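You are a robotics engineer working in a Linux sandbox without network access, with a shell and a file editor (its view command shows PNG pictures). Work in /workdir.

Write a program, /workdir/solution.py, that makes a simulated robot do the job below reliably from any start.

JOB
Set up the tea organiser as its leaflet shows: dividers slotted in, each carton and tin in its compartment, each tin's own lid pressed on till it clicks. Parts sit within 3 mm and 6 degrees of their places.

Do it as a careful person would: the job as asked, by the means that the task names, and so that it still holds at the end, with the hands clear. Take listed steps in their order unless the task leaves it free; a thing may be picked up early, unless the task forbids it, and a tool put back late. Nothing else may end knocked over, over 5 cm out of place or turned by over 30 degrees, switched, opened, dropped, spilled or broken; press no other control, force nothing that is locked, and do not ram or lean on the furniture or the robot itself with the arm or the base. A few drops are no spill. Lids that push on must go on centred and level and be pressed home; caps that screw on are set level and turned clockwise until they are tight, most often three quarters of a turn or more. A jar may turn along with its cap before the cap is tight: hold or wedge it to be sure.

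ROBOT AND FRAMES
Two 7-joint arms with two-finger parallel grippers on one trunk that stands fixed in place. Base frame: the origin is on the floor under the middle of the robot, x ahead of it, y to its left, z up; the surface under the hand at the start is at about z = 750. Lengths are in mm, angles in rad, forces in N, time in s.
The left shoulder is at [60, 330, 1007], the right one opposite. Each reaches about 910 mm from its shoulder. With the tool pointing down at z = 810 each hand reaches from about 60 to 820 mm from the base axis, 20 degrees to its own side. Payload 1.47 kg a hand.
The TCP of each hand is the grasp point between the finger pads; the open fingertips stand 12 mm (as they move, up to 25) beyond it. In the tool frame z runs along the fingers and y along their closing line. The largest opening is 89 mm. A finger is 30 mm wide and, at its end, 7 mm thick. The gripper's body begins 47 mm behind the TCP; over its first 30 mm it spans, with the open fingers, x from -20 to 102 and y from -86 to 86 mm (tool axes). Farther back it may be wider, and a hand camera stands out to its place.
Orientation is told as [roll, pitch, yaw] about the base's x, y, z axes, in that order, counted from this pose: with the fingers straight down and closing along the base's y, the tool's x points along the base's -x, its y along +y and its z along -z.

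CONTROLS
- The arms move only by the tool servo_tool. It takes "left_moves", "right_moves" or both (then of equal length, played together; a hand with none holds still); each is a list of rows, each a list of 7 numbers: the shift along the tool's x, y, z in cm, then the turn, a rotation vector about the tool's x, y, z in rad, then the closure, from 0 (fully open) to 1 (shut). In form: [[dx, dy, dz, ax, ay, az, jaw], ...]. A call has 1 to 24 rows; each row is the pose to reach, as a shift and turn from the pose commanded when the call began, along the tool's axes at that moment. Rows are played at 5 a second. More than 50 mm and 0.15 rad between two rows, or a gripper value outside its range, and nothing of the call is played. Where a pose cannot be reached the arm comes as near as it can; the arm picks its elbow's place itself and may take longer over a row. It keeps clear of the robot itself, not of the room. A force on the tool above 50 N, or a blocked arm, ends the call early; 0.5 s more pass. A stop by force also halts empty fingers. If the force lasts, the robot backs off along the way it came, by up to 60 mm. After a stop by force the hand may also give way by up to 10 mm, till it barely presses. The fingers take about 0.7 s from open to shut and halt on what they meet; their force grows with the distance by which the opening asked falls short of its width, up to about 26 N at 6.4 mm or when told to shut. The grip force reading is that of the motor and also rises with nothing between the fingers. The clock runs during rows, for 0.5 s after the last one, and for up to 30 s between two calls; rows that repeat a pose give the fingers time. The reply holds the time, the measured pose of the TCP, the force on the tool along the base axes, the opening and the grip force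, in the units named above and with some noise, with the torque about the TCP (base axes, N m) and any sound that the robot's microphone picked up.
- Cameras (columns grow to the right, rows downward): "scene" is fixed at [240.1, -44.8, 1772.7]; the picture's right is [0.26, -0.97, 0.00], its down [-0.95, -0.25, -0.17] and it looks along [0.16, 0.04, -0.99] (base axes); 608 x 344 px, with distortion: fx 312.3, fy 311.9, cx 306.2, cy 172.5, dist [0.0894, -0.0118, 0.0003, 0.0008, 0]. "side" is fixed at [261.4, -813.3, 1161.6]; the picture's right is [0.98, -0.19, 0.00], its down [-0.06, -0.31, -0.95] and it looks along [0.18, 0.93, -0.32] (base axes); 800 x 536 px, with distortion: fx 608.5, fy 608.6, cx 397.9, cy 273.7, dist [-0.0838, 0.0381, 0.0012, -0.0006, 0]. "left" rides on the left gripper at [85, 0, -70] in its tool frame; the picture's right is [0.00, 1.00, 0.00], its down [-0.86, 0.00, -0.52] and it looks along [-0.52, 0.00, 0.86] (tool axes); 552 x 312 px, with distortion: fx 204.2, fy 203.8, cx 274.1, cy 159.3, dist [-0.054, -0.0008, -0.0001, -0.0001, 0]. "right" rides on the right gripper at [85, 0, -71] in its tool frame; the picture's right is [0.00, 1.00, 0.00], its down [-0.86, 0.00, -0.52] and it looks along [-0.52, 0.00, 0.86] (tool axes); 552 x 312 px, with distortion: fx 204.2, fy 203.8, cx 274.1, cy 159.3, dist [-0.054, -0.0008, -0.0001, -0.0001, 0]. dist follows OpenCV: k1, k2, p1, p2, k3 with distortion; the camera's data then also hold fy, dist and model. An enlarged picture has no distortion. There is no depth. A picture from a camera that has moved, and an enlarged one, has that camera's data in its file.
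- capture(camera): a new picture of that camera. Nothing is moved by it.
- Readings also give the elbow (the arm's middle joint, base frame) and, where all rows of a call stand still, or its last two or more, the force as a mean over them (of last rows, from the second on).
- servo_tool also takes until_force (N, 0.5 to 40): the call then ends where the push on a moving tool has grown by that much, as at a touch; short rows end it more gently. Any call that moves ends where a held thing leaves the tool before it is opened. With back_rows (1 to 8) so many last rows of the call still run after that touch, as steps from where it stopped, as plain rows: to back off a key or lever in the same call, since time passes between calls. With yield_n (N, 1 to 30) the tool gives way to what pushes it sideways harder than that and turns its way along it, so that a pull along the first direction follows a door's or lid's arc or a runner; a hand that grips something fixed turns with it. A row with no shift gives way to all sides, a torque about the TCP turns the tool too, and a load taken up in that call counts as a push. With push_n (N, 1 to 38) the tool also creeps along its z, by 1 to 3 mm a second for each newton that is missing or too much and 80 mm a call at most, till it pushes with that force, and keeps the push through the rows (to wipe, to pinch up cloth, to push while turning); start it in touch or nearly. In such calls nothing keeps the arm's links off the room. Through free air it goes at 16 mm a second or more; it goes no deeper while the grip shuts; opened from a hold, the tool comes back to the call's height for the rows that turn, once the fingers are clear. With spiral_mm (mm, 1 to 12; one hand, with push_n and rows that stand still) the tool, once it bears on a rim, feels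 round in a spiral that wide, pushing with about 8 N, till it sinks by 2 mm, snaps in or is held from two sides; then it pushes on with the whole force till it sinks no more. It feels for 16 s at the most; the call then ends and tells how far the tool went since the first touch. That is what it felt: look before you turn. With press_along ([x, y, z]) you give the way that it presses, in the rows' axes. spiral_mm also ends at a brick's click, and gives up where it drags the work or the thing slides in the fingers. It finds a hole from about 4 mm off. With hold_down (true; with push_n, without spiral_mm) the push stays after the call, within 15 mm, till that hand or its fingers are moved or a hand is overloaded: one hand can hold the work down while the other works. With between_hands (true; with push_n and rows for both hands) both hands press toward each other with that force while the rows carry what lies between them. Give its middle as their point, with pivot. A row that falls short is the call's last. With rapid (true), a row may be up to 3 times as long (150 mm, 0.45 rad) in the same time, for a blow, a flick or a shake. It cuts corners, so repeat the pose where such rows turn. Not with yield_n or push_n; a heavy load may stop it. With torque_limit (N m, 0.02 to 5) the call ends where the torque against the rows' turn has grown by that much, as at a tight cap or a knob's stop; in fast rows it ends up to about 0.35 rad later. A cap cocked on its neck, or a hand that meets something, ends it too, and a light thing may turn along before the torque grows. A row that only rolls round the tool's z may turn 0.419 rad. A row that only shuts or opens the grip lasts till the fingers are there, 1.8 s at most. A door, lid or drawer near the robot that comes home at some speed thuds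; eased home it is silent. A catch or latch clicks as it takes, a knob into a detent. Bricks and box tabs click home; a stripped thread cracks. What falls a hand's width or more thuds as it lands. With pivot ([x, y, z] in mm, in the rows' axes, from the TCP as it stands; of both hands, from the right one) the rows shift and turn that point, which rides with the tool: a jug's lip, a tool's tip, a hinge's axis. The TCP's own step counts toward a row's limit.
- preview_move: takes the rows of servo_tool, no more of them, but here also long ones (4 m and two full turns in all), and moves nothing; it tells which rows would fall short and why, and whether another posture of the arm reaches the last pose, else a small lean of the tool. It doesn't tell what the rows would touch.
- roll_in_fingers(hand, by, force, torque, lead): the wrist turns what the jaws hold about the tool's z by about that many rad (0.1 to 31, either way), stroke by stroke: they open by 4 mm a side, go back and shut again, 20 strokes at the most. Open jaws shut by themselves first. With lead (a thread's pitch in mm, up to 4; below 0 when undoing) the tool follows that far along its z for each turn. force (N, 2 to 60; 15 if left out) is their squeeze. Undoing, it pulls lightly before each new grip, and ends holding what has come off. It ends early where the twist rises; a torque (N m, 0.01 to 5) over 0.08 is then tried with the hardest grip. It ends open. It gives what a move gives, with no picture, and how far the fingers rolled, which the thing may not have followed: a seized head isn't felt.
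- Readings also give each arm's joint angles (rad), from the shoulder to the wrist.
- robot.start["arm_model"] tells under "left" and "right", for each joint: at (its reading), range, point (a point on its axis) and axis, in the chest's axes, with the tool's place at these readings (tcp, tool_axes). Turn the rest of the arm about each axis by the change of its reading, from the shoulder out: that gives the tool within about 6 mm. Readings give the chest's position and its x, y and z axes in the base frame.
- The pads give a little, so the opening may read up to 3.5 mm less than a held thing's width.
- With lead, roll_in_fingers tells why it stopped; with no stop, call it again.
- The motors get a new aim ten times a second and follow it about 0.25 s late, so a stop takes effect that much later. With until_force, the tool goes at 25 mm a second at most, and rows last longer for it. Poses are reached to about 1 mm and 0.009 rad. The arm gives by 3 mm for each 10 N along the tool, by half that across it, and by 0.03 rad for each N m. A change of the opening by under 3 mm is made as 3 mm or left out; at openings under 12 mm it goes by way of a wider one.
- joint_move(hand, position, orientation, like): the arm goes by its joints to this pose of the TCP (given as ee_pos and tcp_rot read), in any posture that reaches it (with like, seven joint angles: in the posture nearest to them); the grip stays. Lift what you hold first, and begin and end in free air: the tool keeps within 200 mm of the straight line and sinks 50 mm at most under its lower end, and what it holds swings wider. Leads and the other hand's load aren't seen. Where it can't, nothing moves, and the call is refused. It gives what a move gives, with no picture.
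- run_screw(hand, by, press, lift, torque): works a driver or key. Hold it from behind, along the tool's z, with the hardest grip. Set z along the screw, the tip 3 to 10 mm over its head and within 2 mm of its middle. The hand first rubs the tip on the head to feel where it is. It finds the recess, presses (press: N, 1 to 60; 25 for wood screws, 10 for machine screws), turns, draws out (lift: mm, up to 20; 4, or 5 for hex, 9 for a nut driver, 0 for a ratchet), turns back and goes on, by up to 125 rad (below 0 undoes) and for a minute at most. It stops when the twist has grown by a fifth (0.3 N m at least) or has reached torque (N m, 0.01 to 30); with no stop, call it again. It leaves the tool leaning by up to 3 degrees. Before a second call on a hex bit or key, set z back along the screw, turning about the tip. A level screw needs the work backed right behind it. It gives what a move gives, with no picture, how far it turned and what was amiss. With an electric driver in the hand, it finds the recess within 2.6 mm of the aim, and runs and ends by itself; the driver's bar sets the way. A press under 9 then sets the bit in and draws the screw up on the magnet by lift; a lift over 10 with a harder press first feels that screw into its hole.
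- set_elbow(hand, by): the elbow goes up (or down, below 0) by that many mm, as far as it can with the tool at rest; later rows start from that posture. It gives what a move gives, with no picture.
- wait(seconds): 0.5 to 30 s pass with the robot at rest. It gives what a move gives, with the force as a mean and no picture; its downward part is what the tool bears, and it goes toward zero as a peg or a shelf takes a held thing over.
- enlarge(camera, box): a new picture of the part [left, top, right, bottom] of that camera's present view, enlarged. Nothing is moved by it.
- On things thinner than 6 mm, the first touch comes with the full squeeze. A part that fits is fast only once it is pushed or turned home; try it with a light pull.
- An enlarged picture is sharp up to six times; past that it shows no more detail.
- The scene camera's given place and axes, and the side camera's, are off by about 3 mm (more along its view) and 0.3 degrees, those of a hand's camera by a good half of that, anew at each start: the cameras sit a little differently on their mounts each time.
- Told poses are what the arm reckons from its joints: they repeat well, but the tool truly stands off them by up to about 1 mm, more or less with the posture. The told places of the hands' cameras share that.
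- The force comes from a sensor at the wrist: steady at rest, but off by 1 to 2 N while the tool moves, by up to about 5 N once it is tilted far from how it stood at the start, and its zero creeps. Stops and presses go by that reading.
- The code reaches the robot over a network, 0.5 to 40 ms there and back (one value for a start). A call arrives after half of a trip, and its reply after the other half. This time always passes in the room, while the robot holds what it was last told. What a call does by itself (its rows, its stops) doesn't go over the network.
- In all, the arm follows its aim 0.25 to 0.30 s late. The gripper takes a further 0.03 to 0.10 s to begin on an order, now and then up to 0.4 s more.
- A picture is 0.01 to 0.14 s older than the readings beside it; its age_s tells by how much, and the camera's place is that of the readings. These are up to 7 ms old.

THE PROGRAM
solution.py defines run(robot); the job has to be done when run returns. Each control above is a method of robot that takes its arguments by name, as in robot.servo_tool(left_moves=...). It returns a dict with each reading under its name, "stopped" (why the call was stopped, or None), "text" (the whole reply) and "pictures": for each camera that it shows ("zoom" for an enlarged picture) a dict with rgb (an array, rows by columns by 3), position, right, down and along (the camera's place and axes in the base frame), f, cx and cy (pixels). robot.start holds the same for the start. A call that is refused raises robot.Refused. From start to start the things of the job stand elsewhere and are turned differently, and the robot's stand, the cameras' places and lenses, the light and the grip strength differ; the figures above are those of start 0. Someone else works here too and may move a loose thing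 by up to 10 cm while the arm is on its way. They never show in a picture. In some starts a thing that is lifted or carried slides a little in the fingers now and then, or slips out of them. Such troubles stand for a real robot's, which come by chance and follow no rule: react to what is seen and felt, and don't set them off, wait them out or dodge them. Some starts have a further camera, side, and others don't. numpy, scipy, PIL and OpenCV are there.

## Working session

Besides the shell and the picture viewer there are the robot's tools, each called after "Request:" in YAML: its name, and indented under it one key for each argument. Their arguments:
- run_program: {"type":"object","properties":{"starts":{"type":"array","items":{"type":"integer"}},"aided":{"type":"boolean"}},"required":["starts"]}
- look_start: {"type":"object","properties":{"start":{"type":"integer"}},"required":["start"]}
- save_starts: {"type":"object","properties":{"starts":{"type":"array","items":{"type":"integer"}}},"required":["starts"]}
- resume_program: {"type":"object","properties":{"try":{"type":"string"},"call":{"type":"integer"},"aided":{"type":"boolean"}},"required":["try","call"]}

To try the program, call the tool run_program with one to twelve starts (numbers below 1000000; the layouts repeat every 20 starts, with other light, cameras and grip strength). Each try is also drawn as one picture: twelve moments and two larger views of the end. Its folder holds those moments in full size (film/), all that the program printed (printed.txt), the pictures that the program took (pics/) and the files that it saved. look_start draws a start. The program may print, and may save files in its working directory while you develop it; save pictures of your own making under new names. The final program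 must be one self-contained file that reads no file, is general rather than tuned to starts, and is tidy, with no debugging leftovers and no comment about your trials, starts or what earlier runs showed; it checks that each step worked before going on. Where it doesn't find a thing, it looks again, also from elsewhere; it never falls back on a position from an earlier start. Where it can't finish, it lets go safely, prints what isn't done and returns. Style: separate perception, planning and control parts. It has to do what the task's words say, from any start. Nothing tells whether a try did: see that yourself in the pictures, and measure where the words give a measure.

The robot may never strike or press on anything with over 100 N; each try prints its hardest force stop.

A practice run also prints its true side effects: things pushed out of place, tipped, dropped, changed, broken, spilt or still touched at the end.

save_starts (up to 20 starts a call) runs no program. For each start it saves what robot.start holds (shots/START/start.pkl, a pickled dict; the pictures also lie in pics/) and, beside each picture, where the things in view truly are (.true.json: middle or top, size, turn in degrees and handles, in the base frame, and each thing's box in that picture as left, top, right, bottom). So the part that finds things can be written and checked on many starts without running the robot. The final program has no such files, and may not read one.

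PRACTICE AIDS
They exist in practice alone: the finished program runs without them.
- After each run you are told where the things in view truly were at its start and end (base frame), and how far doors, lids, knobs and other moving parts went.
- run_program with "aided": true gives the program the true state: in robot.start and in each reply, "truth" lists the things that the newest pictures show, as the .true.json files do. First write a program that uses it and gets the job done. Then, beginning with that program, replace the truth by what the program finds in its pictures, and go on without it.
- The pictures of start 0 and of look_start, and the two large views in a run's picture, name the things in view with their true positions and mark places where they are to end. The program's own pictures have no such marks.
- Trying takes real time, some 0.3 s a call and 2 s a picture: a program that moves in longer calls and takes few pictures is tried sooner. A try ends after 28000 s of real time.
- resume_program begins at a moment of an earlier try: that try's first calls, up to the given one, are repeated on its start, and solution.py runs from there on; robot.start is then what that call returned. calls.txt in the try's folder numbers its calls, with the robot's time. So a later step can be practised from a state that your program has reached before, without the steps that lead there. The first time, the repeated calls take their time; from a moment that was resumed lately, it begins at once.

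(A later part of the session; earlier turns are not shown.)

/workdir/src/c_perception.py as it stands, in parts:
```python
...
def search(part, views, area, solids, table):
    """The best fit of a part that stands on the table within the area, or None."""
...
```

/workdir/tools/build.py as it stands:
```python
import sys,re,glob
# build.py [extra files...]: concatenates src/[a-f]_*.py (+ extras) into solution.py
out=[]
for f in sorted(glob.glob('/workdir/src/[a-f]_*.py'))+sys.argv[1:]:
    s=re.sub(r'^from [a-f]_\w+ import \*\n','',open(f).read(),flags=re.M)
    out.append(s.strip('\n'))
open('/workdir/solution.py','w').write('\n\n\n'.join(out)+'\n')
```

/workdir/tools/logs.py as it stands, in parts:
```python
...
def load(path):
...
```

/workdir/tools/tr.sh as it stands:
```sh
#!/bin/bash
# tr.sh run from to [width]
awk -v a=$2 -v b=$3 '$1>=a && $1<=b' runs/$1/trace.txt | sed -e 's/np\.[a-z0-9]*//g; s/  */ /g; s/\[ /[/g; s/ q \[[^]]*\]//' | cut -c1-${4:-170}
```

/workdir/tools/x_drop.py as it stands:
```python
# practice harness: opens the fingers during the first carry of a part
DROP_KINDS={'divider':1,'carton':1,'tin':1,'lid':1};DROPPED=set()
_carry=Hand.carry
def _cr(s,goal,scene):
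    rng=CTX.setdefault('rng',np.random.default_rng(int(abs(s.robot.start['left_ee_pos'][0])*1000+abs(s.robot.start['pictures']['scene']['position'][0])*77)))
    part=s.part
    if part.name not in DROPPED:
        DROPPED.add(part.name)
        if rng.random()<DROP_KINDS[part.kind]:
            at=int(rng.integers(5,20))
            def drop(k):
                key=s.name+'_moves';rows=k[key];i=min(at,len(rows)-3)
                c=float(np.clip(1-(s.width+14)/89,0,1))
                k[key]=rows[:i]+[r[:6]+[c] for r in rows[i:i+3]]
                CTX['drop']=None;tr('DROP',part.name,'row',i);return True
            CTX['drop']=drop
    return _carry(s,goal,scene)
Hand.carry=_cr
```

```bash
cd /workdir && grep -hE "REFIND|FAILED|plan_rescue|plan_hand|plan_set" runs/023_start9/trace.txt runs/023_start12/trace.txt | cut -c1-170; tools/tr.sh 023_start9 455 490 | grep -v misfit | cut -c1-140 | grep -v " j [lr] "
```

```text
85 t149 MOVE FAILED left short divider it slipped out of the fingers
94 t0 REFIND left short divider(291.1 -44.5 754.0|-81.0 t0.0) True in None 8s err [-0.9 -1.5 -0. ] true [292.0, -43.0, 772.0] -81.0 0
159 t254 MOVE FAILED right short divider it does not go in
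159 t254 plan_set_down -> (328.0 -176.0 793.1|180.0 t180.0)
171 t0 REFIND right short divider(350.7 -176.3 750.0|-179.8 t0.0) True in None 7s err [-0.3 -1.3  0. ] true [351.0, -175.0, 768.0] -179.0 0
210 t0 MOVE FAILED sweetener carton it is not where it was seen
218 t0 REFIND sweetener carton(526.1 100.6 750.0|131.3 t0.0) True in None 4s err [0.1 0.6 0. ] true [526.0, 100.0, 784.0] 131.0 0
457 t753 MOVE FAILED blue lid it slipped out of the fingers
466 t0 REFIND blue lid(505.4 -150.2 844.3|-40.3 t0.3) False in None 7s err [ 27.4 193.9  94.8] true [478.0, -344.0, 755.0] 134.0 180
477 t0 REFIND blue lid(475.9 -344.8 761.2|-130.1 t180.0) True in None 16s err [-2.1 -0.8  0.7] true [478.0, -344.0, 755.0] 134.0 180
477 t0 MOVE FAILED blue lid it is far from where it was
485 t0 REFIND blue lid(476.5 -344.5 761.2|58.0 t180.0) True in None 6s err [-1.5 -0.5  0.7] true [478.0, -344.0, 755.0] 134.0 180
485 t0 plan_rescue blue lid(476.5 -344.5 761.2|58.0 t180.0) -> plan R w55 gap 5.0 grip(0.0 0.0 -12.9|-90.0 t0.0) dir[0. 0. 1.]
490 t848 plan_handover -> plan L w55 gap 10.0 grip(-0.0 0.0 23.9|150.0 t180.0) dir[ 0. -0. -1.] 
502 t877 plan_set_down -> (422.0 124.0 773.9|90.0 t180.0)
514 t0 REFIND blue lid(422.4 125.6 749.7|69.3 t0.0) True in None 7s err [0.4 0.6 0.2] true [422.0, 125.0, 755.0] 44.0 0
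123 t180 MOVE FAILED left short divider it does not go in
123 t180 plan_set_down -> (282.9 123.0 793.1|150.0 t180.0)
137 t0 REFIND left short divider(300.4 111.0 750.0|-29.9 t0.0) True in None 9s err [-0.6 -0.   0. ] true [301.0, 111.0, 768.0] 150.0 0
455 t747 s r 1 {'until_force': 4.0} [598.8, -184.9, 774.7] [0.0, 0.0, -0.27] w 64.3 F [0.0, 0.6, 0.2] [-0.09, -0.02, 0.0] 
456 t749 s r 2 [598.4, -184.6, 775.0] [0.0, -0.002, -0.27] w 54.5 F [0.0, 0.5, 0.2] [-0.08, -0.01, 0.01] 
456 t749 take right blue lidNone -> None
457 t753 s r 24 [505.9, -150.3, 869.0] [0.0, -0.005, -0.967] w 0.0 F [0.0, 0.5, 0.2] [-0.08, -0.02, -0.01] stopped in row 19 (right hand): t
457 t753 put right SETBACK it slipped out of the fingers
457 t753 bring_home blue lidNone SETBACK it slipped out of the fingers
457 t753 MOVE FAILED blue lid it slipped out of the fingers
458 t755 s r 2 [505.6, -150.3, 868.8] [-0.002, -0.003, -0.965] w 59.3 F [0.1, 0.5, 0.1] [-0.08, -0.02, 0.0] 
459 t756 s r 3 [505.7, -150.0, 949.3] [-0.002, -0.005, -0.967] w 59.3 F [0.1, 0.8, 0.0] [-0.12, -0.01, 0.0] 
459 t756 let_go right -> None
460 t757 s r 2 [505.7, -150.0, 949.3] [-0.002, -0.005, -0.967] w 88.8 F [0.1, 0.7, 0.2] [-0.11, 0.0, 0.01] 
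466 t0 look_around right -> 
466 t0 sight organiser(449.5 -50.0 750.0|-90.0 t0.0) -> True
466 t0 REFIND blue lid(505.4 -150.2 844.3|-40.3 t0.3) False in None 7s err [27.4 193.9 94.8] true [478.0, -344.0, 755.0] 134.0 180
477 t0 sight organiser(449.7 -50.2 750.0|-90.0 t0.0) -> True
477 t0 REFIND blue lid(475.9 -344.8 761.2|-130.1 t180.0) True in None 16s err [-2.1 -0.8 0.7] true [478.0, -344.0, 755.0] 134.0 180
477 t0 look_for blue lid(475.9 -344.8 761.2|-130.1 t180.0) SETBACK it is far from where it was
477 t0 MOVE FAILED blue lid it is far from where it was
479 t819 s r 2 [339.8, -470.1, 1060.1] [-0.002, -0.003, -1.258] w 88.8 F [0.1, 0.8, 0.3] [-0.12, 0.0, 0.02] 
485 t0 look_around right -> 
485 t0 sight organiser(450.9 -49.4 750.0|-90.2 t0.0) -> True
485 t0 REFIND blue lid(476.5 -344.5 761.2|58.0 t180.0) True in None 6s err [-1.5 -0.5 0.7] true [478.0, -344.0, 755.0] 134.0 180
485 t0 look_for blue lid(476.5 -344.5 761.2|58.0 t180.0) -> None
485 t0 plan_rescue blue lid(476.5 -344.5 761.2|58.0 t180.0) -> plan R w55 gap 5.0 grip(0.0 0.0 -12.9|-90.0 t0.0) dir[0. 0. 1.]
487 t839 s r 2 [476.4, -344.7, 948.9] [0.002, 0.0, 2.583] w 64.8 F [-0.1, 1.0, 0.3] [-0.15, -0.04, 0.0] 
488 t844 s r 4 {'until_force': 4.0} [476.6, -344.6, 819.1] [0.002, -0.001, 2.581] w 64.8 F [-0.1, 1.0, 0.3] [-0.16, -0.03, 0.0] 
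489 t847 s r 2 {'until_force': 4.0} [476.5, -344.4, 773.9] [0.002, -0.004, 2.581] w 64.8 F [-0.1, 0.9, 0.3] [-0.13, -0.03, 0.0] 
490 t848 s r 2 [476.5, -344.5, 774.0] [0.0, -0.002, 2.581] w 54.7 F [-0.2, 1.0, 0.2] [-0.14, -0.04, 0.0] 
490 t848 take right blue lidNone -> None
490 t848 rescue blue lidNone -> None
490 t848 plan_handover -> plan L w55 gap 10.0 grip(-0.0 0.0 23.9|150.0 t180.0) dir[0. -0. -1.] 
```

View /workdir/runs/023_start9/film.png

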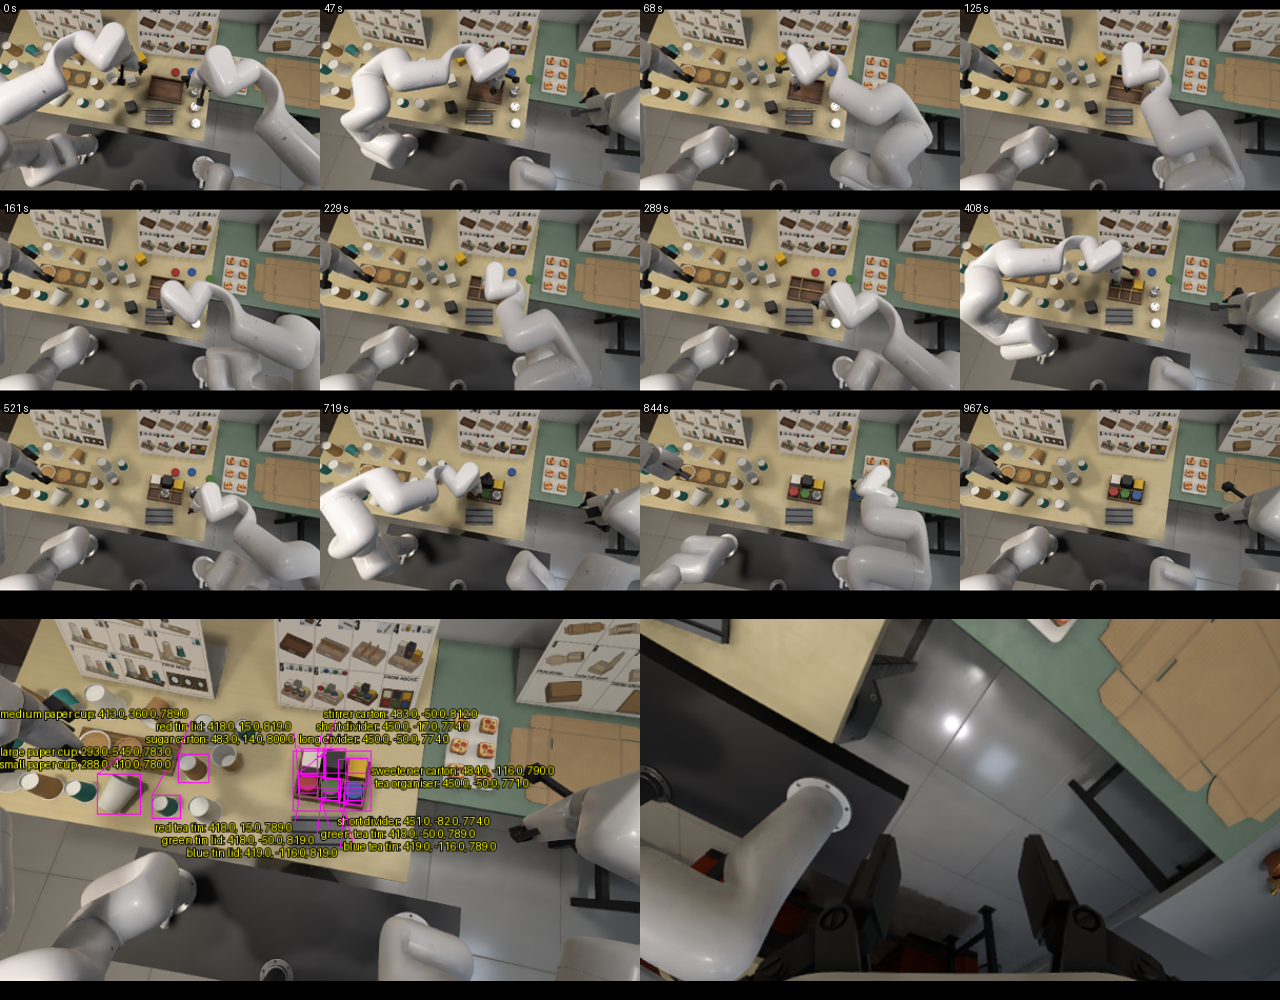

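```bash
cd /workdir && rm -rf /tmp/src_v2 && cp -r src /tmp/src_v2 && python3 tools/build.py tools/x_debug.py tools/x_drop.py && python3 -c "import solution"
```

```text
(no output)
```

Request:
run_program:
  starts: [0,1,2,4]
  aided: true

```text
start 0: the program ran to its end; ended at 1266 s after 673 calls; force stops 0; side effects: tea stirrer broken; picture: runs/024_start0/film.png
truly, at the start (base frame, mm): tea organiser middle [472.0, -23.0, 771.0], turned -98.0 degrees; long divider middle [348.0, -39.0, 772.0], turned -89.0 degrees; short divider middle [278.0, -40.0, 772.0], turned -89.0 degrees; short divider middle [313.0, -39.0, 772.0], turned -89.0 degrees; red tea tin middle [396.0, -194.0, 783.0], turned -86.0 degrees; green tea tin middle [315.0, -190.0, 783.0], turned -168.0 degrees; blue tea tin middle [541.0, -197.0, 783.0], turned -113.0 degrees; sugar carton middle [502.0, 164.0, 794.0], turned -9.0 degrees; stirrer carton middle [625.0, 188.0, 806.0], turned 51.0 degrees; sweetener carton middle [382.0, 199.0, 784.0], turned 140.0 degrees; red tin lid middle [647.0, 96.0, 755.0], turned 58.0 degrees; green tin lid middle [636.0, -85.0, 755.0], turned -6.0 degrees; blue tin lid middle [650.0, -4.0, 755.0], turned 99.0 degrees; large paper cup middle [343.0, 340.0, 796.0], turned -43.0 degrees; medium paper cup middle [503.0, 315.0, 789.0], turned -70.0 degrees; small paper cup middle [610.0, 290.0, 780.0], turned 98.0 degrees
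truly, at the end (base frame, mm): tea organiser middle [472.0, -25.0, 771.0], turned -97.0 degrees; long divider middle [473.0, -25.0, 774.0], turned -97.0 degrees; short divider middle [468.0, -57.0, 774.0], turned 173.0 degrees; short divider middle [476.0, 7.0, 774.0], turned -7.0 degrees; red tea tin middle [396.0, -194.0, 783.0], turned -86.0 degrees; green tea tin middle [315.0, -190.0, 783.0], turned -168.0 degrees; blue tea tin middle [541.0, -197.0, 783.0], turned -113.0 degrees; sugar carton middle [514.0, 34.0, 800.0], turned 174.0 degrees; stirrer carton middle [451.0, 19.0, 817.0], turned -97.0 degrees; sweetener carton middle [497.0, -95.0, 790.0], turned 83.0 degrees; red tin lid middle [647.0, 96.0, 755.0], turned 58.0 degrees; green tin lid middle [636.0, -85.0, 755.0], turned -6.0 degrees; blue tin lid middle [650.0, -4.0, 755.0], turned 99.0 degrees; small paper cup middle [338.0, 460.0, 780.0], turned -43.0 degrees; large paper cup middle [343.0, 340.0, 796.0], turned -43.0 degrees; medium paper cup middle [463.0, 410.0, 789.0], turned -43.0 degrees
truly, parts that move: pizza box right front ear turns from 90 (shut) to 0 (open) degrees: -0 at the start, -0 to -0 on the way, -0 at the end
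Stopped (stirrer carton: the fingers did not close on it). Not done: stirrer carton, green tin, red tin, blue tin, green lid, red lid, blue lid.
55 t110 MOVE FAILED long divider it slipped out of the fingers
126 t238 MOVE FAILED long divider it does not go in
184 t341 MOVE FAILED left short divider it slipped out of the fingers
227 t415 MOVE FAILED right short divider it slipped out of the fingers
280 t512 MOVE FAILED sweetener carton it slipped out of the fingers
336 t618 MOVE FAILED sugar carton it slipped out of the fingers
422 t798 MOVE FAILED stirrer carton it slipped out of the fingers
449 t864 MOVE FAILED stirrer carton the fingers did not close on it
calls 672 setbacks 27 real 777

start 1: the program ran to its end; ended at 1117 s after 605 calls; force stops 0; side effects: tea stirrer broken; picture: runs/024_start1/film.png
truly, at the start (base frame, mm): tea organiser middle [541.0, -5.0, 771.0], turned -91.0 degrees; long divider middle [421.0, -1.0, 772.0], turned -95.0 degrees; short divider middle [351.0, 5.0, 772.0], turned -95.0 degrees; short divider middle [386.0, 2.0, 772.0], turned -95.0 degrees; red tea tin middle [464.0, -177.0, 783.0], turned -50.0 degrees; green tea tin middle [375.0, -176.0, 783.0], turned 131.0 degrees; blue tea tin middle [567.0, -198.0, 783.0], turned -113.0 degrees; sugar carton middle [521.0, 168.0, 794.0], turned 111.0 degrees; stirrer carton middle [714.0, 187.0, 806.0], turned 94.0 degrees; sweetener carton middle [427.0, 225.0, 784.0], turned -127.0 degrees; red tin lid middle [694.0, -50.0, 755.0], turned -104.0 degrees; green tin lid middle [666.0, -161.0, 755.0], turned -109.0 degrees; blue tin lid middle [685.0, 46.0, 755.0], turned -8.0 degrees; large paper cup middle [393.0, 340.0, 796.0], turned -43.0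 degrees; medium paper cup middle [553.0, 315.0, 789.0], turned -70.0 degrees; medium paper cup middle [513.0, 410.0, 789.0], turned -43.0 degrees
truly, at the end (base frame, mm): tea organiser middle [542.0, -5.0, 771.0], turned -91.0 degrees; long divider middle [542.0, -5.0, 774.0], turned -91.0 degrees; short divider middle [542.0, -38.0, 774.0], turned -1.0 degrees; short divider middle [543.0, 28.0, 774.0], turned 179.0 degrees; red tea tin middle [464.0, -177.0, 783.0], turned -50.0 degrees; green tea tin middle [375.0, -176.0, 783.0], turned 131.0 degrees; blue tea tin middle [567.0, -198.0, 783.0], turned -113.0 degrees; sugar carton middle [576.0, 58.0, 800.0], turned 89.0 degrees; stirrer carton middle [443.0, 14.0, 788.0], turned -1.0 degrees; sweetener carton middle [573.0, -72.0, 790.0], turned 179.0 degrees; red tin lid middle [694.0, -50.0, 755.0], turned -104.0 degrees; green tin lid middle [666.0, -161.0, 755.0], turned -109.0 degrees; blue tin lid middle [685.0, 46.0, 755.0], turned -8.0 degrees; small paper cup middle [388.0, 460.0, 780.0], turned -43.0 degrees; large paper cup middle [393.0, 340.0, 796.0], turned -43.0 degrees; large paper cup middle [393.0, 595.0, 783.0], turned 47.0 degrees
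Stopped (stirrer carton: the fingers did not close on it). Not done: stirrer carton, green tin, red tin, blue tin, green lid, red lid, blue lid.
55 t109 MOVE FAILED long divider it slipped out of the fingers
124 t252 MOVE FAILED left short divider it slipped out of the fingers
172 t331 MOVE FAILED right short divider it slipped out of the fingers
254 t491 MOVE FAILED sweetener carton it slipped out of the fingers
291 t553 MOVE FAILED sugar carton it slipped out of the fingers
348 t660 MOVE FAILED stirrer carton it slipped out of the fingers
375 t723 MOVE FAILED stirrer carton the fingers did not close on it
387 t744 MOVE FAILED stirrer carton the fingers did not close on it
calls 605 setbacks 26 real 677

start 2: the program ran to its end; ended at 1315 s after 706 calls; force stops 0; side effects: tea stirrer broken; picture: runs/024_start2/film.png
truly, at the start (base frame, mm): tea organiser middle [526.0, 31.0, 771.0], turned -96.0 degrees; long divider middle [410.0, 5.0, 772.0], turned -92.0 degrees; short divider middle [340.0, 7.0, 772.0], turned -92.0 degrees; short divider middle [375.0, 6.0, 772.0], turned -92.0 degrees; red tea tin middle [480.0, -159.0, 783.0], turned 94.0 degrees; green tea tin middle [369.0, -147.0, 783.0], turned -56.0 degrees; blue tea tin middle [638.0, -185.0, 783.0], turned -25.0 degrees; sugar carton middle [702.0, 191.0, 794.0], turned -129.0 degrees; stirrer carton middle [622.0, 204.0, 806.0], turned 85.0 degrees; sweetener carton middle [390.0, 187.0, 784.0], turned 144.0 degrees; red tin lid middle [694.0, -41.0, 755.0], turned -60.0 degrees; green tin lid middle [410.0, -247.0, 755.0], turned -6.0 degrees; blue tin lid middle [679.0, 80.0, 755.0], turned -143.0 degrees; large paper cup middle [393.0, 340.0, 796.0],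 turned -43.0 degrees; medium paper cup middle [513.0, 410.0, 789.0], turned -43.0 degrees; divider stand middle [375.0, 6.0, 757.0], turned -92.0 degrees
truly, at the end (base frame, mm): tea organiser middle [529.0, 31.0, 771.0], turned -96.0 degrees; long divider middle [529.0, 32.0, 774.0], turned 84.0 degrees; short divider middle [526.0, -1.0, 774.0], turned 174.0 degrees; short divider middle [532.0, 64.0, 774.0], turned -6.0 degrees; red tea tin middle [480.0, -159.0, 783.0], turned 94.0 degrees; green tea tin middle [369.0, -147.0, 783.0], turned -56.0 degrees; blue tea tin middle [638.0, -185.0, 783.0], turned -25.0 degrees; sugar carton middle [568.0, 91.0, 800.0], turned 174.0 degrees; stirrer carton middle [423.0, 73.0, 788.0], turned -8.0 degrees; sweetener carton middle [554.0, -37.0, 790.0], turned 174.0 degrees; red tin lid middle [694.0, -41.0, 755.0], turned -60.0 degrees; green tin lid middle [410.0, -247.0, 755.0], turned -6.0 degrees; blue tin lid middle [679.0, 80.0, 755.0], turned -143.0 degrees; small paper cup middle [388.0, 460.0, 780.0], turned -43.0 degrees; large paper cup middle [393.0, 340.0, 796.0], turned -43.0 degrees; large paper cup middle [393.0, 595.0, 783.0], turned 47.0 degrees
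Stopped (stirrer carton: the fingers did not close on it). Not done: stirrer carton, green tin, red tin, blue tin, green lid, red lid, blue lid.
54 t102 MOVE FAILED long divider it slipped out of the fingers
143 t253 MOVE FAILED long divider it does not go in
196 t353 MOVE FAILED left short divider it slipped out of the fingers
240 t427 MOVE FAILED right short divider it slipped out of the fingers
332 t607 MOVE FAILED sweetener carton it slipped out of the fingers
395 t725 MOVE FAILED sugar carton it slipped out of the fingers
462 t865 MOVE FAILED stirrer carton it slipped out of the fingers
488 t921 MOVE FAILED stirrer carton the fingers did not close on it
calls 706 setbacks 27 real 789

start 4: the program ran to its end; ended at 777 s after 424 calls; force stops 0; side effects: none; picture: runs/024_start4/film.png
truly, at the start (base frame, mm): tea organiser middle [503.0, -50.0, 771.0], turned -90.0 degrees; long divider middle [367.0, -78.0, 772.0], turned -97.0 degrees; short divider middle [298.0, -69.0, 772.0], turned -97.0 degrees; short divider middle [332.0, -74.0, 772.0], turned -97.0 degrees; red tea tin middle [443.0, -235.0, 783.0], turned -85.0 degrees; green tea tin middle [367.0, -257.0, 783.0], turned 167.0 degrees; blue tea tin middle [558.0, -206.0, 783.0], turned -10.0 degrees; sugar carton middle [334.0, 86.0, 794.0], turned -142.0 degrees; stirrer carton middle [529.0, 141.0, 806.0], turned 87.0 degrees; sweetener carton middle [325.0, 179.0, 784.0], turned -127.0 degrees; red tin lid middle [609.0, 122.0, 755.0], turned 167.0 degrees; green tin lid middle [597.0, -296.0, 755.0], turned -38.0 degrees; blue tin lid middle [431.0, 149.0, 755.0], turned -167.0 degrees; divider stand middle [332.0, -74.0, 757.0], turned -97.0 degrees; large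 paper cup middle [343.0, 290.0, 796.0], turned -43.0 degrees; medium paper cup middle [503.0, 265.0, 789.0], turned -70.0 degrees
truly, at the end (base frame, mm): tea organiser middle [503.0, -50.0, 771.0], turned -90.0 degrees; long divider middle [504.0, -50.0, 774.0], turned -90.0 degrees; short divider middle [504.0, -82.0, 774.0], turned 180.0 degrees; short divider middle [504.0, -17.0, 774.0], turned 180.0 degrees; red tea tin middle [443.0, -235.0, 783.0], turned -85.0 degrees; green tea tin middle [367.0, -257.0, 783.0], turned 167.0 degrees; blue tea tin middle [558.0, -206.0, 783.0], turned -10.0 degrees; sugar carton middle [334.0, 86.0, 794.0], turned -142.0 degrees; stirrer carton middle [529.0, 141.0, 806.0], turned 87.0 degrees; sweetener carton middle [469.0, 11.0, 814.0], turned -150.0 degrees; red tin lid middle [609.0, 122.0, 755.0], turned 167.0 degrees; green tin lid middle [597.0, -296.0, 755.0], turned -38.0 degrees; blue tin lid middle [439.0, 150.0, 755.0], turned -170.0 degrees; small paper cup middle [338.0, 410.0, 780.0], turned -43.0 degrees; large paper cup middle [343.0, 545.0, 783.0], turned 47.0 degrees; large paper cup middle [343.0, 290.0, 796.0], turned -43.0 degrees
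Stopped (sweetener carton: the fingers met something on their way). Not done: sweetener carton, sugar carton, stirrer carton, green tin, red tin, blue tin, green lid, red lid, blue lid.
55 t113 MOVE FAILED long divider it slipped out of the fingers
105 t197 MOVE FAILED left short divider it slipped out of the fingers
147 t271 MOVE FAILED right short divider it slipped out of the fingers
199 t364 MOVE FAILED sweetener carton it slipped out of the fingers
226 t422 MOVE FAILED sweetener carton the fingers did not close on it
239 t445 MOVE FAILED sweetener carton the fingers did not close on it
250 t465 MOVE FAILED sweetener carton the fingers did not close on it
261 t484 MOVE FAILED sweetener carton the fingers did not close on it
calls 424 setbacks 24 real 483
```

```bash
cd /workdir && for s in 0 1 2 4; do echo == $s; grep -hE "DROP|REFIND|plan_rescue|plan_hand" runs/024_start$s/trace.txt | sed -e 's/ t[0-9]* / /; s/  */ /g; s/True in//; s/ divider//; s/ carton//' | awk '/plan_rescue/{n++} n<7' | sed -e 's/plan_rescue.*-> plan/   resc/; s/plan_handover -> plan.*/   HO/' | cut -c1-130; done
```

```text
== 0
54 DROP long row 13
64 REFIND long(449.8 -32.6 774.9|82.7 t11.6)  None 10s err [ 0.3 -0. -0.5] true [450.0, -29.0, 793.0] -97.0 11
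64    resc L w5 gap 5.0 grip(-0.0 0.0 29.1|-0.0 t180.0) dir[ 0. 0. -1.]
82 REFIND long(374.2 112.0 750.0|30.2 t0.0)  None 9s err [-0.8 0. 0. ] true [375.0, 112.0, 768.0] -150.0 0
138 REFIND long(589.9 39.9 750.0|-90.0 t0.0)  None 8s err [-0.1 -1.1 0. ] true [590.0, 41.0, 768.0] -90.0 0
183 DROP left short row 19
193 REFIND left short(420.9 -7.9 792.1|-35.6 t0.0)  None 9s err [0.9 0.1 0.1] true [420.0, -8.0, 810.0] -36.0 0
226 DROP right short row 15
236 REFIND right short(278.0 -51.0 753.4|90.7 t0.0)  None 10s err [ 1. -0. -0.6] true [277.0, -51.0, 772.0] -90.0 0
279 DROP sweetener row 17
289 REFIND sweetener(440.4 52.1 790.8|-62.0 t41.6)  None 5s err [ 0.2 -0.8 -1.7] true [454.0, 35.0, 818.0] 101.0 44
289    resc R w52 gap 5.0 grip(-30.3 0.0 46.5|-0.0 t150.0) dir[ 0.5 0. -0.87]
308 REFIND sweetener(358.9 123.7 750.0|23.0 t0.0)  None 5s err [-0.1 -0.3 0. ] true [359.0, 124.0, 784.0] 113.0 0
335 DROP sugar row 14
345 REFIND sugar(512.0 62.6 787.3|83.3 t59.3)  None 6s err [-0.4 -1. -0.3] true [508.0, 26.0, 810.0] -7.0 59
345    resc L w52 gap 5.0 grip(26.3 0.0 42.1|-0.0 t135.0) dir[-0.71 0. -0.71]
362 REFIND sugar(519.6 139.1 776.0|154.6 t90.0)  None 7s err [-0.2 -0.3 0. ] true [557.0, 116.0, 776.0] 58.0 90
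362    resc R w52 gap 5.0 grip(0.0 16.8 4.0|-90.0 t90.0) dir[ 0. -1. 0.]
368    HO
392 REFIND sugar(350.3 99.4 750.0|90.3 t0.0)  None 6s err [-0.7 -0.6 0. ] true [351.0, 100.0, 794.0] -180.0 0
421 DROP stirrer row 10
431 REFIND stirrer(620.5 161.0 776.0|15.5 t90.0)  None 7s err [-0. -0.4 0. ] true [662.0, 199.0, 776.0] -138.0 90
431    resc L w52 gap 3.7 grip(0.0 16.8 36.0|-90.0 t90.0) dir[ 0. -1. 0.]
436    HO
449    HO
461    HO
473    HO
484    HO
495    HO
507    HO
519    HO
530    HO
541    HO
553    HO
564    HO
576    HO
588    HO
599    HO
611    HO
623    HO
634    HO
646    HO
657    HO
== 1
54 DROP long row 7
64 REFIND long(420.7 -1.2 753.3|-94.8 t6.7)  None 10s err [-0.2 -1.4 -0.8] true [423.0, 0.0, 772.0] -95.0 8
64    resc R w5 gap 4.5 grip(-0.0 0.0 45.1|-0.0 t180.0) dir[ 0. 0. -1.]
82 REFIND long(313.9 65.8 750.0|-90.1 t0.0)  None 10s err [-1.1 0.8 0. ] true [315.0, 65.0, 768.0] -90.0 0
123 DROP left short row 17
133 REFIND left short(499.1 24.4 791.8|23.5 t0.0)  None 9s err [ 0.1 0.4 -0.2] true [499.0, 24.0, 810.0] -156.0 0
171 DROP right short row 17
181 REFIND right short(428.7 -4.3 781.3|-89.6 t80.1)  None 7s err [-0.3 1.1 0.4] true [439.0, -20.0, 784.0] -143.0 80
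181    resc R w36 gap 3.2 grip(-3.6 -13.3 18.0|-0.0 t90.0) dir[0.26 0.97 0. ]
186    HO
211 REFIND right short(400.1 111.8 750.0|0.2 t0.0)  None 10s err [ 0.1 -0.2 0. ] true [400.0, 112.0, 768.0] 0.0 0
253 DROP sweetener row 12
263 REFIND sweetener(445.1 205.4 750.0|-125.8 t0.0)  None 5s err [ 0.1 -0.6 0. ] true [445.0, 206.0, 784.0] -126.0 0
290 DROP sugar row 14
300 REFIND sugar(563.4 72.5 799.2|160.9 t59.6)  None 7s err [-0.8 -0.3 0.5] true [590.0, 45.0, 821.0] 70.0 60
300    resc R w52 gap 5.0 grip(34.8 0.0 64.3|-0.0 t150.0) dir[-0.5 0. -0.87]
320 REFIND sugar(435.3 146.9 750.0|149.6 t0.0)  None 6s err [ 0.3 -1.1 0. ] true [435.0, 148.0, 794.0] 60.0 0
347 DROP stirrer row 11
356 REFIND stirrer(705.9 227.2 776.0|-111.3 t90.0)  None 10s err [ 0.3 -0.1 0. ] true [711.0, 283.0, 776.0] 144.0 90
356    resc L w52 gap 2.6 grip(0.0 -35.0 24.0|-90.0 t105.0) dir[ 0. 0.97 -0.26]
362    HO
375    HO
387    HO
399    HO
411    HO
422    HO
433    HO
445    HO
457    HO
469    HO
481    HO
493    HO
505    HO
517    HO
529    HO
541    HO
553    HO
565    HO
577    HO
588    HO
== 2
53 DROP long row 9
63 REFIND long(455.1 16.1 794.6|124.7 t90.0)  None 6s err [ 0. -0.3 0.6] true [473.0, 15.0, 794.0] -94.0 90
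63    resc R w36 gap 2.3 grip(0.0 -4.0 18.0|-0.0 t90.0) dir[0. 1. 0.]
69    HO
95 REFIND long(481.6 -105.2 750.0|180.0 t0.0)  None 9s err [-0.4 -0.2 0. ] true [482.0, -105.0, 768.0] 0.0 0
155 REFIND long(589.8 -128.6 750.0|-119.7 t0.0)  None 9s err [-0.2 -0.6 0. ] true [590.0, -128.0, 768.0] 60.0 0
195 DROP left short row 8
205 REFIND left short(389.9 9.4 764.9|94.4 t0.0)  None 9s err [-0.1 0.4 -0.1] true [390.0, 9.0, 783.0] -86.0 0
239 DROP right short row 15
249 REFIND right short(402.1 -10.4 777.5|82.5 t75.8)  None 8s err [-0.8 -0.6 -0.1] true [418.0, -1.0, 782.0] -62.0 75
249    resc R w36 gap 3.8 grip(-5.3 19.6 18.0|-0.0 t90.0) dir[ 0.26 -0.97 0. ]
256    HO
283 REFIND right short(482.3 207.5 750.0|149.9 t0.0)  None 9s err [-0.7 -0.5 0. ] true [483.0, 208.0, 768.0] 150.0 0
331 DROP sweetener row 15
341 REFIND sweetener(466.5 135.5 776.0|-11.0 t90.0)  None 4s err [-0.9 -0.5 0. ] true [435.0, 146.0, 776.0] -107.0 90
341    resc R w52 gap 5.0 grip(0.0 26.3 32.1|90.0 t135.0) dir[ 0. -0.71 -0.71]
361 REFIND sweetener(386.5 148.2 750.0|-179.9 t0.0)  None 4s err [-0.5 0.2 0. ] true [387.0, 148.0, 784.0] -180.0 0
394 DROP sugar row 13
403 REFIND sugar(651.7 144.2 776.0|-8.2 t90.0)  None 7s err [-0.5 -0.3 0. ] true [695.0, 134.0, 776.0] -104.0 90
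403    resc L w52 gap 4.3 grip(0.0 25.8 44.0|90.0 t90.0) dir[ 0. -1. 0.]
408    HO
433 REFIND sugar(397.5 147.3 750.0|0.4 t0.0)  None 8s err [-0.5 -0.7 0. ] true [398.0, 148.0, 794.0] -180.0 0
461 DROP stirrer row 13
470 REFIND stirrer(625.3 182.3 776.0|-130.0 t90.0)  None 7s err [-0.6 -0. 0. ] true [661.0, 226.0, 776.0] 131.0 90
470    resc L w52 gap 3.3 grip(0.0 -32.8 56.0|-90.0 t90.0) dir[ 0. 1. -0.]
475    HO
488    HO
500    HO
511    HO
522    HO
534    HO
545    HO
556    HO
567    HO
579    HO
590    HO
601    HO
612    HO
623    HO
634    HO
647    HO
658    HO
669    HO
680    HO
691    HO
== 4
54 DROP long row 7
64 REFIND long(393.3 -71.3 750.0|83.6 t0.0)  None 10s err [ 0.3 -0.3 0. ] true [393.0, -71.0, 768.0] -96.0 0
104 DROP left short row 5
114 REFIND left short(332.8 -75.9 753.0|82.2 t0.0)  None 9s err [ 0.8 -0.9 -1. ] true [332.0, -75.0, 772.0] -98.0 0
146 DROP right short row 9
156 REFIND right short(329.6 -70.2 764.5|-109.4 t0.0)  None 8s err [-0.4 -0.2 -0.5] true [330.0, -70.0, 783.0] -109.0 0
198 DROP sweetener row 15
208 REFIND sweetener(327.9 162.7 779.8|-130.0 t89.6)  None 5s err [-3.1 2.7 4. ] true [353.0, 186.0, 776.0] 140.0 90
208    resc R w68 gap 5.0 grip(16.5 -4.4 34.0|-0.0 t90.0) dir[-0.97 0.26 0. ]
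214    HO
226    HO
239    HO
250    HO
261    HO
270    HO
280    HO
289    HO
299    HO
308    HO
318    HO
329    HO
338    HO
348    HO
359    HO
370    HO
380    HO
390    HO
400    HO
410    HO
```

```bash
cd /workdir && tools/tr.sh 024_start0 431 452 | grep -v misfit | cut -c1-150; echo; tools/tr.sh 024_start4 208 228 | grep -v misfit | cut -c1-150; python3 - <<'E'
import pickle
for s in (0,1,2):
    T=pickle.load(open(f'runs/024_start{s}/texts.pkl','rb'))
    import re
    print(s,[(k,re.search(r'(?i)(heard|sound)[^\n]*',t).group(0)[:60]) for k,t in T.items() if re.search(r'(?i)heard|sound',t)][-8:])
E
```

```text
431 t0 look_around left -> 
431 t0 sight organiser(471.4 -26.1 750.0|-97.2 t0.0) -> True
431 t0 REFIND stirrer carton(620.5 161.0 776.0|15.5 t90.0) True in None 7s err [-0. -0.4 0. ] true [662.0, 199.0, 776.0] -138.0 90
431 t0 look_for stirrer carton(620.5 161.0 776.0|15.5 t90.0) -> None
431 t0 plan_rescue stirrer carton(620.5 161.0 776.0|15.5 t90.0) -> plan L w52 gap 3.7 grip(0.0 16.8 36.0|-90.0 t90.0) dir[0. -1. 0.]
432 t824 j l 0 [647.0, 184.8, 949.2] [-0.003, 0.002, 0.733] w 88.8 F [0.8, 1.1, -0.7] [-0.17, 0.12, -0.02] 
433 t825 s l 2 [647.0, 184.8, 949.1] [-0.003, 0.002, 0.733] w 58.8 F [0.8, 1.2, -0.6] [-0.18, 0.11, -0.02] 
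434 t830 s l 3 {'until_force': 4.0} [646.7, 185.5, 837.6] [-0.002, 0.002, 0.733] w 58.8 F [0.6, 0.8, -0.7] [-0.13, 0.1, -0.01] 
435 t832 s l 2 {'until_force': 4.0} [647.1, 184.7, 793.2] [-0.002, 0.002, 0.733] w 58.8 F [0.6, 0.9, -1.0] [-0.14, 0.1, -0.02] 
436 t834 s l 2 [647.1, 184.6, 793.5] [-0.002, 0.002, 0.733] w 50.8 F [0.5, 1.3, 1.4] [-0.17, 0.18, -0.01] 
436 t834 take left stirrer cartonNone -> None
436 t834 rescue stirrer cartonNone -> None
436 t834 plan_handover -> plan R w52 gap 10.0 grip(0.0 0.0 102.8|-90.0 t180.0) dir[0. -0. -1.] 
437 t837 s l 13 [647.6, 185.0, 966.5] [-0.002, 0.002, 0.733] w 50.8 F [1.0, 0.5, -1.4] [-0.1, 0.15, -0.02] 
438 t838 s r 2 [340.1, -469.8, 1060.3] [-0.001, 0.002, 0.583] w 72.0 F [-0.1, 0.2, 0.2] [-0.04, 0.0, 0.01] 
438 t838 SETBACK refused joint_move [450.0, 89.6659390631423, 1091.381667772045] it found no way there; nothing moved
439 t844 j l 0 [425.4, 89.6, 1086.3] [0.536, -0.711, -1.941] w 50.8 F [0.4, 1.9, -1.1] [-0.19, -0.03, -0.12] 
440 t848 j r 0 [412.1, -96.8, 1119.0] [0.536, 0.71, -1.199] w 72.0 F [0.6, 0.2, 0.8] [-0.12, 0.1, 0.06] 
441 t850 s l 7 [451.0, 26.2, 1028.2] [0.536, -0.711, -1.941] w 50.8 F [0.5, 2.1, -1.2] [-0.22, -0.01, -0.14] 
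442 t852 s r 3 [426.2, -61.3, 1087.0] [0.536, 0.71, -1.199] w 72.0 F [0.2, 0.2, 0.8] [-0.13, 0.07, 0.03] 
443 t853 s r 3 [426.4, -61.4, 1086.9] [0.536, 0.71, -1.201] w 72.0 F [0.2, 0.0, 0.6] [-0.09, 0.06, 0.04] 
444 t855 s r 1 {'until_force': 4.0} [437.8, -33.4, 1060.7] [0.536, 0.71, -1.199] w 72.0 F [0.3, 0.1, 0.7] [-0.1, 0.08, 0.06] 
445 t856 s r 2 [438.0, -33.7, 1061.1] [0.538, 0.709, -1.203] w 47.2 F [1.8, -1.0, 0.8] [-0.13, 0.05, -0.05] heard: crack
446 t858 s r 2 [437.3, -33.2, 1060.8] [0.538, 0.709, -1.203] w 72.0 F [0.3, 0.2, 0.7] [-0.11, 0.07, 0.05] 
447 t859 s r 2 [426.1, -61.8, 1086.5] [0.537, 0.71, -1.202] w 72.0 F [0.4, 0.2, 0.4] [-0.08, 0.07, 0.06] 
448 t860 s r 3 [412.0, -96.6, 1118.8] [0.537, 0.709, -1.203] w 72.0 F [0.2, 0.2, 0.5] [-0.09, 0.07, 0.04] 
449 t864 j r 0 [339.7, -470.1, 1059.9] [0.003, -0.003, -2.616] w 72.0 F [-0.1, 0.2, 0.4] [-0.04, 0.01, 0.0] 
449 t864 hand_over left SETBACK the fingers did not close on it
449 t864 MOVE FAILED stirrer carton the fingers did not close on it
449 t864 plan_handover -> plan R w52 gap 10.0 grip(0.0 0.0 102.8|-90.0 t180.0) dir[0. -0. -1.] 
450 t865 s r 2 [339.8, -469.8, 1059.9] [0.003, -0.003, -2.616] w 72.0 F [0.0, 0.2, 0.2] [-0.04, 0.02, 0.0] 
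451 t866 j l 0 [450.0, 90.2, 1091.6] [0.002, -0.784, -1.574] w 47.6 F [0.8, 1.4, -1.1] [-0.16, 0.05, -0.09] 
452 t870 j r 0 [449.6, -96.5, 1127.4] [-0.003, 0.784, -1.574] w 72.0 F [0.2, 0.4, 0.5] [-0.12, 0.03, 0.04] 

208 t0 look_around left -> 
208 t0 sight organiser(503.9 -49.6 750.0|-89.8 t0.0) -> True
208 t0 REFIND sweetener carton(327.9 162.7 779.8|-130.0 t89.6) True in None 5s err [-3.1 2.7 4. ] true [353.0, 186.0, 776.0] 140.0 90
208 t0 look_for sweetener carton(327.9 162.7 779.8|-130.0 t89.6) -> None
208 t0 plan_rescue sweetener carton(327.9 162.7 779.8|-130.0 t89.6) -> plan R w68 gap 5.0 grip(16.5 -4.4 34.0|-0.0 t90.0) dir[-0.97 0.26 0. ]
209 t383 j l 0 [339.8, 470.4, 1059.6] [0.003, -0.002, -0.574] w 88.8 F [0.0, -0.6, -0.7] [0.09, 0.03, -0.03] 
210 t386 j r 0 [345.6, 191.8, 949.2] [0.005, -0.103, -0.702] w 88.8 F [-0.1, -0.1, -0.1] [0.03, -0.02, 0.0] 
211 t388 s r 2 [344.7, 192.3, 949.1] [0.005, -0.103, -0.702] w 77.5 F [-0.1, -0.2, -0.2] [0.03, -0.02, 0.0] 
212 t393 s r 3 {'until_force': 4.0} [344.7, 192.1, 841.4] [0.004, -0.103, -0.704] w 77.5 F [0.2, -0.3, 0.0] [0.05, 0.03, 0.01] 
213 t395 s r 2 {'until_force': 4.0} [348.7, 189.6, 797.3] [0.004, -0.103, -0.704] w 77.5 F [0.2, -0.4, -0.1] [0.07, 0.02, 0.01] 
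214 t397 s r 2 [349.0, 189.8, 798.1] [0.005, -0.103, -0.704] w 66.4 F [-0.1, -0.9, 2.4] [0.04, 0.01, 0.01] 
214 t397 take right sweetener cartonNone -> None
214 t397 rescue sweetener cartonNone -> None
214 t397 plan_handover -> plan L w52 gap 10.0 grip(-20.0 0.0 58.8|-0.0 t180.0) dir[0. 0. -1.] 
215 t400 s r 13 [348.0, 189.7, 970.5] [0.005, -0.103, -0.704] w 66.4 F [0.2, -0.5, -0.4] [0.09, 0.03, 0.01] 
216 t402 s l 2 [340.0, 470.2, 1060.0] [0.004, 0.0, -0.576] w 71.6 F [0.2, 0.0, -0.5] [0.0, 0.06, -0.03] 
217 t405 j r 0 [449.2, -75.0, 1105.4] [0.784, -0.011, 0.0] w 66.4 F [0.2, -0.3, -0.1] [0.0, 0.05, 0.0] 
218 t409 j l 0 [444.2, 94.9, 1097.6] [-0.248, -0.752, -1.211] w 71.6 F [0.4, -0.4, 0.0] [0.07, 0.08, -0.07] 
219 t411 s r 7 [449.9, -12.8, 1041.9] [0.784, -0.009, 0.0] w 66.4 F [0.3, -0.4, -0.2] [0.03, 0.04, 0.02] 
220 t412 s l 3 [444.4, 59.9, 1062.2] [-0.247, -0.752, -1.213] w 71.6 F [0.4, -0.2, 0.0] [0.04, 0.08, -0.07] 
221 t415 s l 1 {'until_force': 4.0} [444.8, 30.9, 1032.8] [-0.247, -0.752, -1.213] w 71.6 F [0.3, -0.9, -0.2] [0.1, 0.07, -0.05] 
222 t416 s l 2 [448.4, 33.5, 1033.7] [-0.243, -0.754, -1.206] w 55.5 F [5.1, 3.5, -0.5] [0.01, 0.05, 0.04] 
223 t417 s l 2 [445.1, 30.4, 1033.1] [-0.242, -0.754, -1.215] w 72.0 F [0.4, -0.4, -0.3] [0.03, 0.08, -0.07] 
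224 t418 s l 2 [444.5, 59.8, 1062.0] [-0.241, -0.754, -1.213] w 72.0 F [0.3, -0.7, -0.4] [0.06, 0.07, -0.07] 
225 t419 s l 3 [444.2, 95.1, 1098.1] [-0.241, -0.754, -1.215] w 72.0 F [0.5, -0.7, -0.4] [0.04, 0.1, -0.08] 
226 t422 j l 0 [340.0, 470.0, 1059.8] [-0.002, -0.002, -0.372] w 72.0 F [0.3, -0.3, -0.5] [0.05, 0.08, -0.02] 
226 t422 hand_over right SETBACK the fingers did not close on it
226 t422 MOVE FAILED sweetener carton the fingers did not close on it
226 t422 plan_handover -> plan L w52 gap 10.0 grip(-20.0 0.0 58.8|-0.0 t180.0) dir[0. 0. -1.] 
227 t424 s l 2 [340.2, 469.9, 1059.7] [-0.002, 0.002, -0.372] w 72.0 F [0.5, -0.3, -0.5] [0.04, 0.11, -0.02] 
228 t425 j r 0 [449.1, -75.9, 1105.6] [0.787, -0.009, -0.004] w 66.4 F [0.4, -0.5, -0.2] [0.04, 0.06, 0.03] 
0 [(445, 'heard: crack')]
1 [(254, 'heard: thud'), (348, 'heard: thud'), (371, 'heard: crack')]
2 [(484, 'heard: crack')]
```

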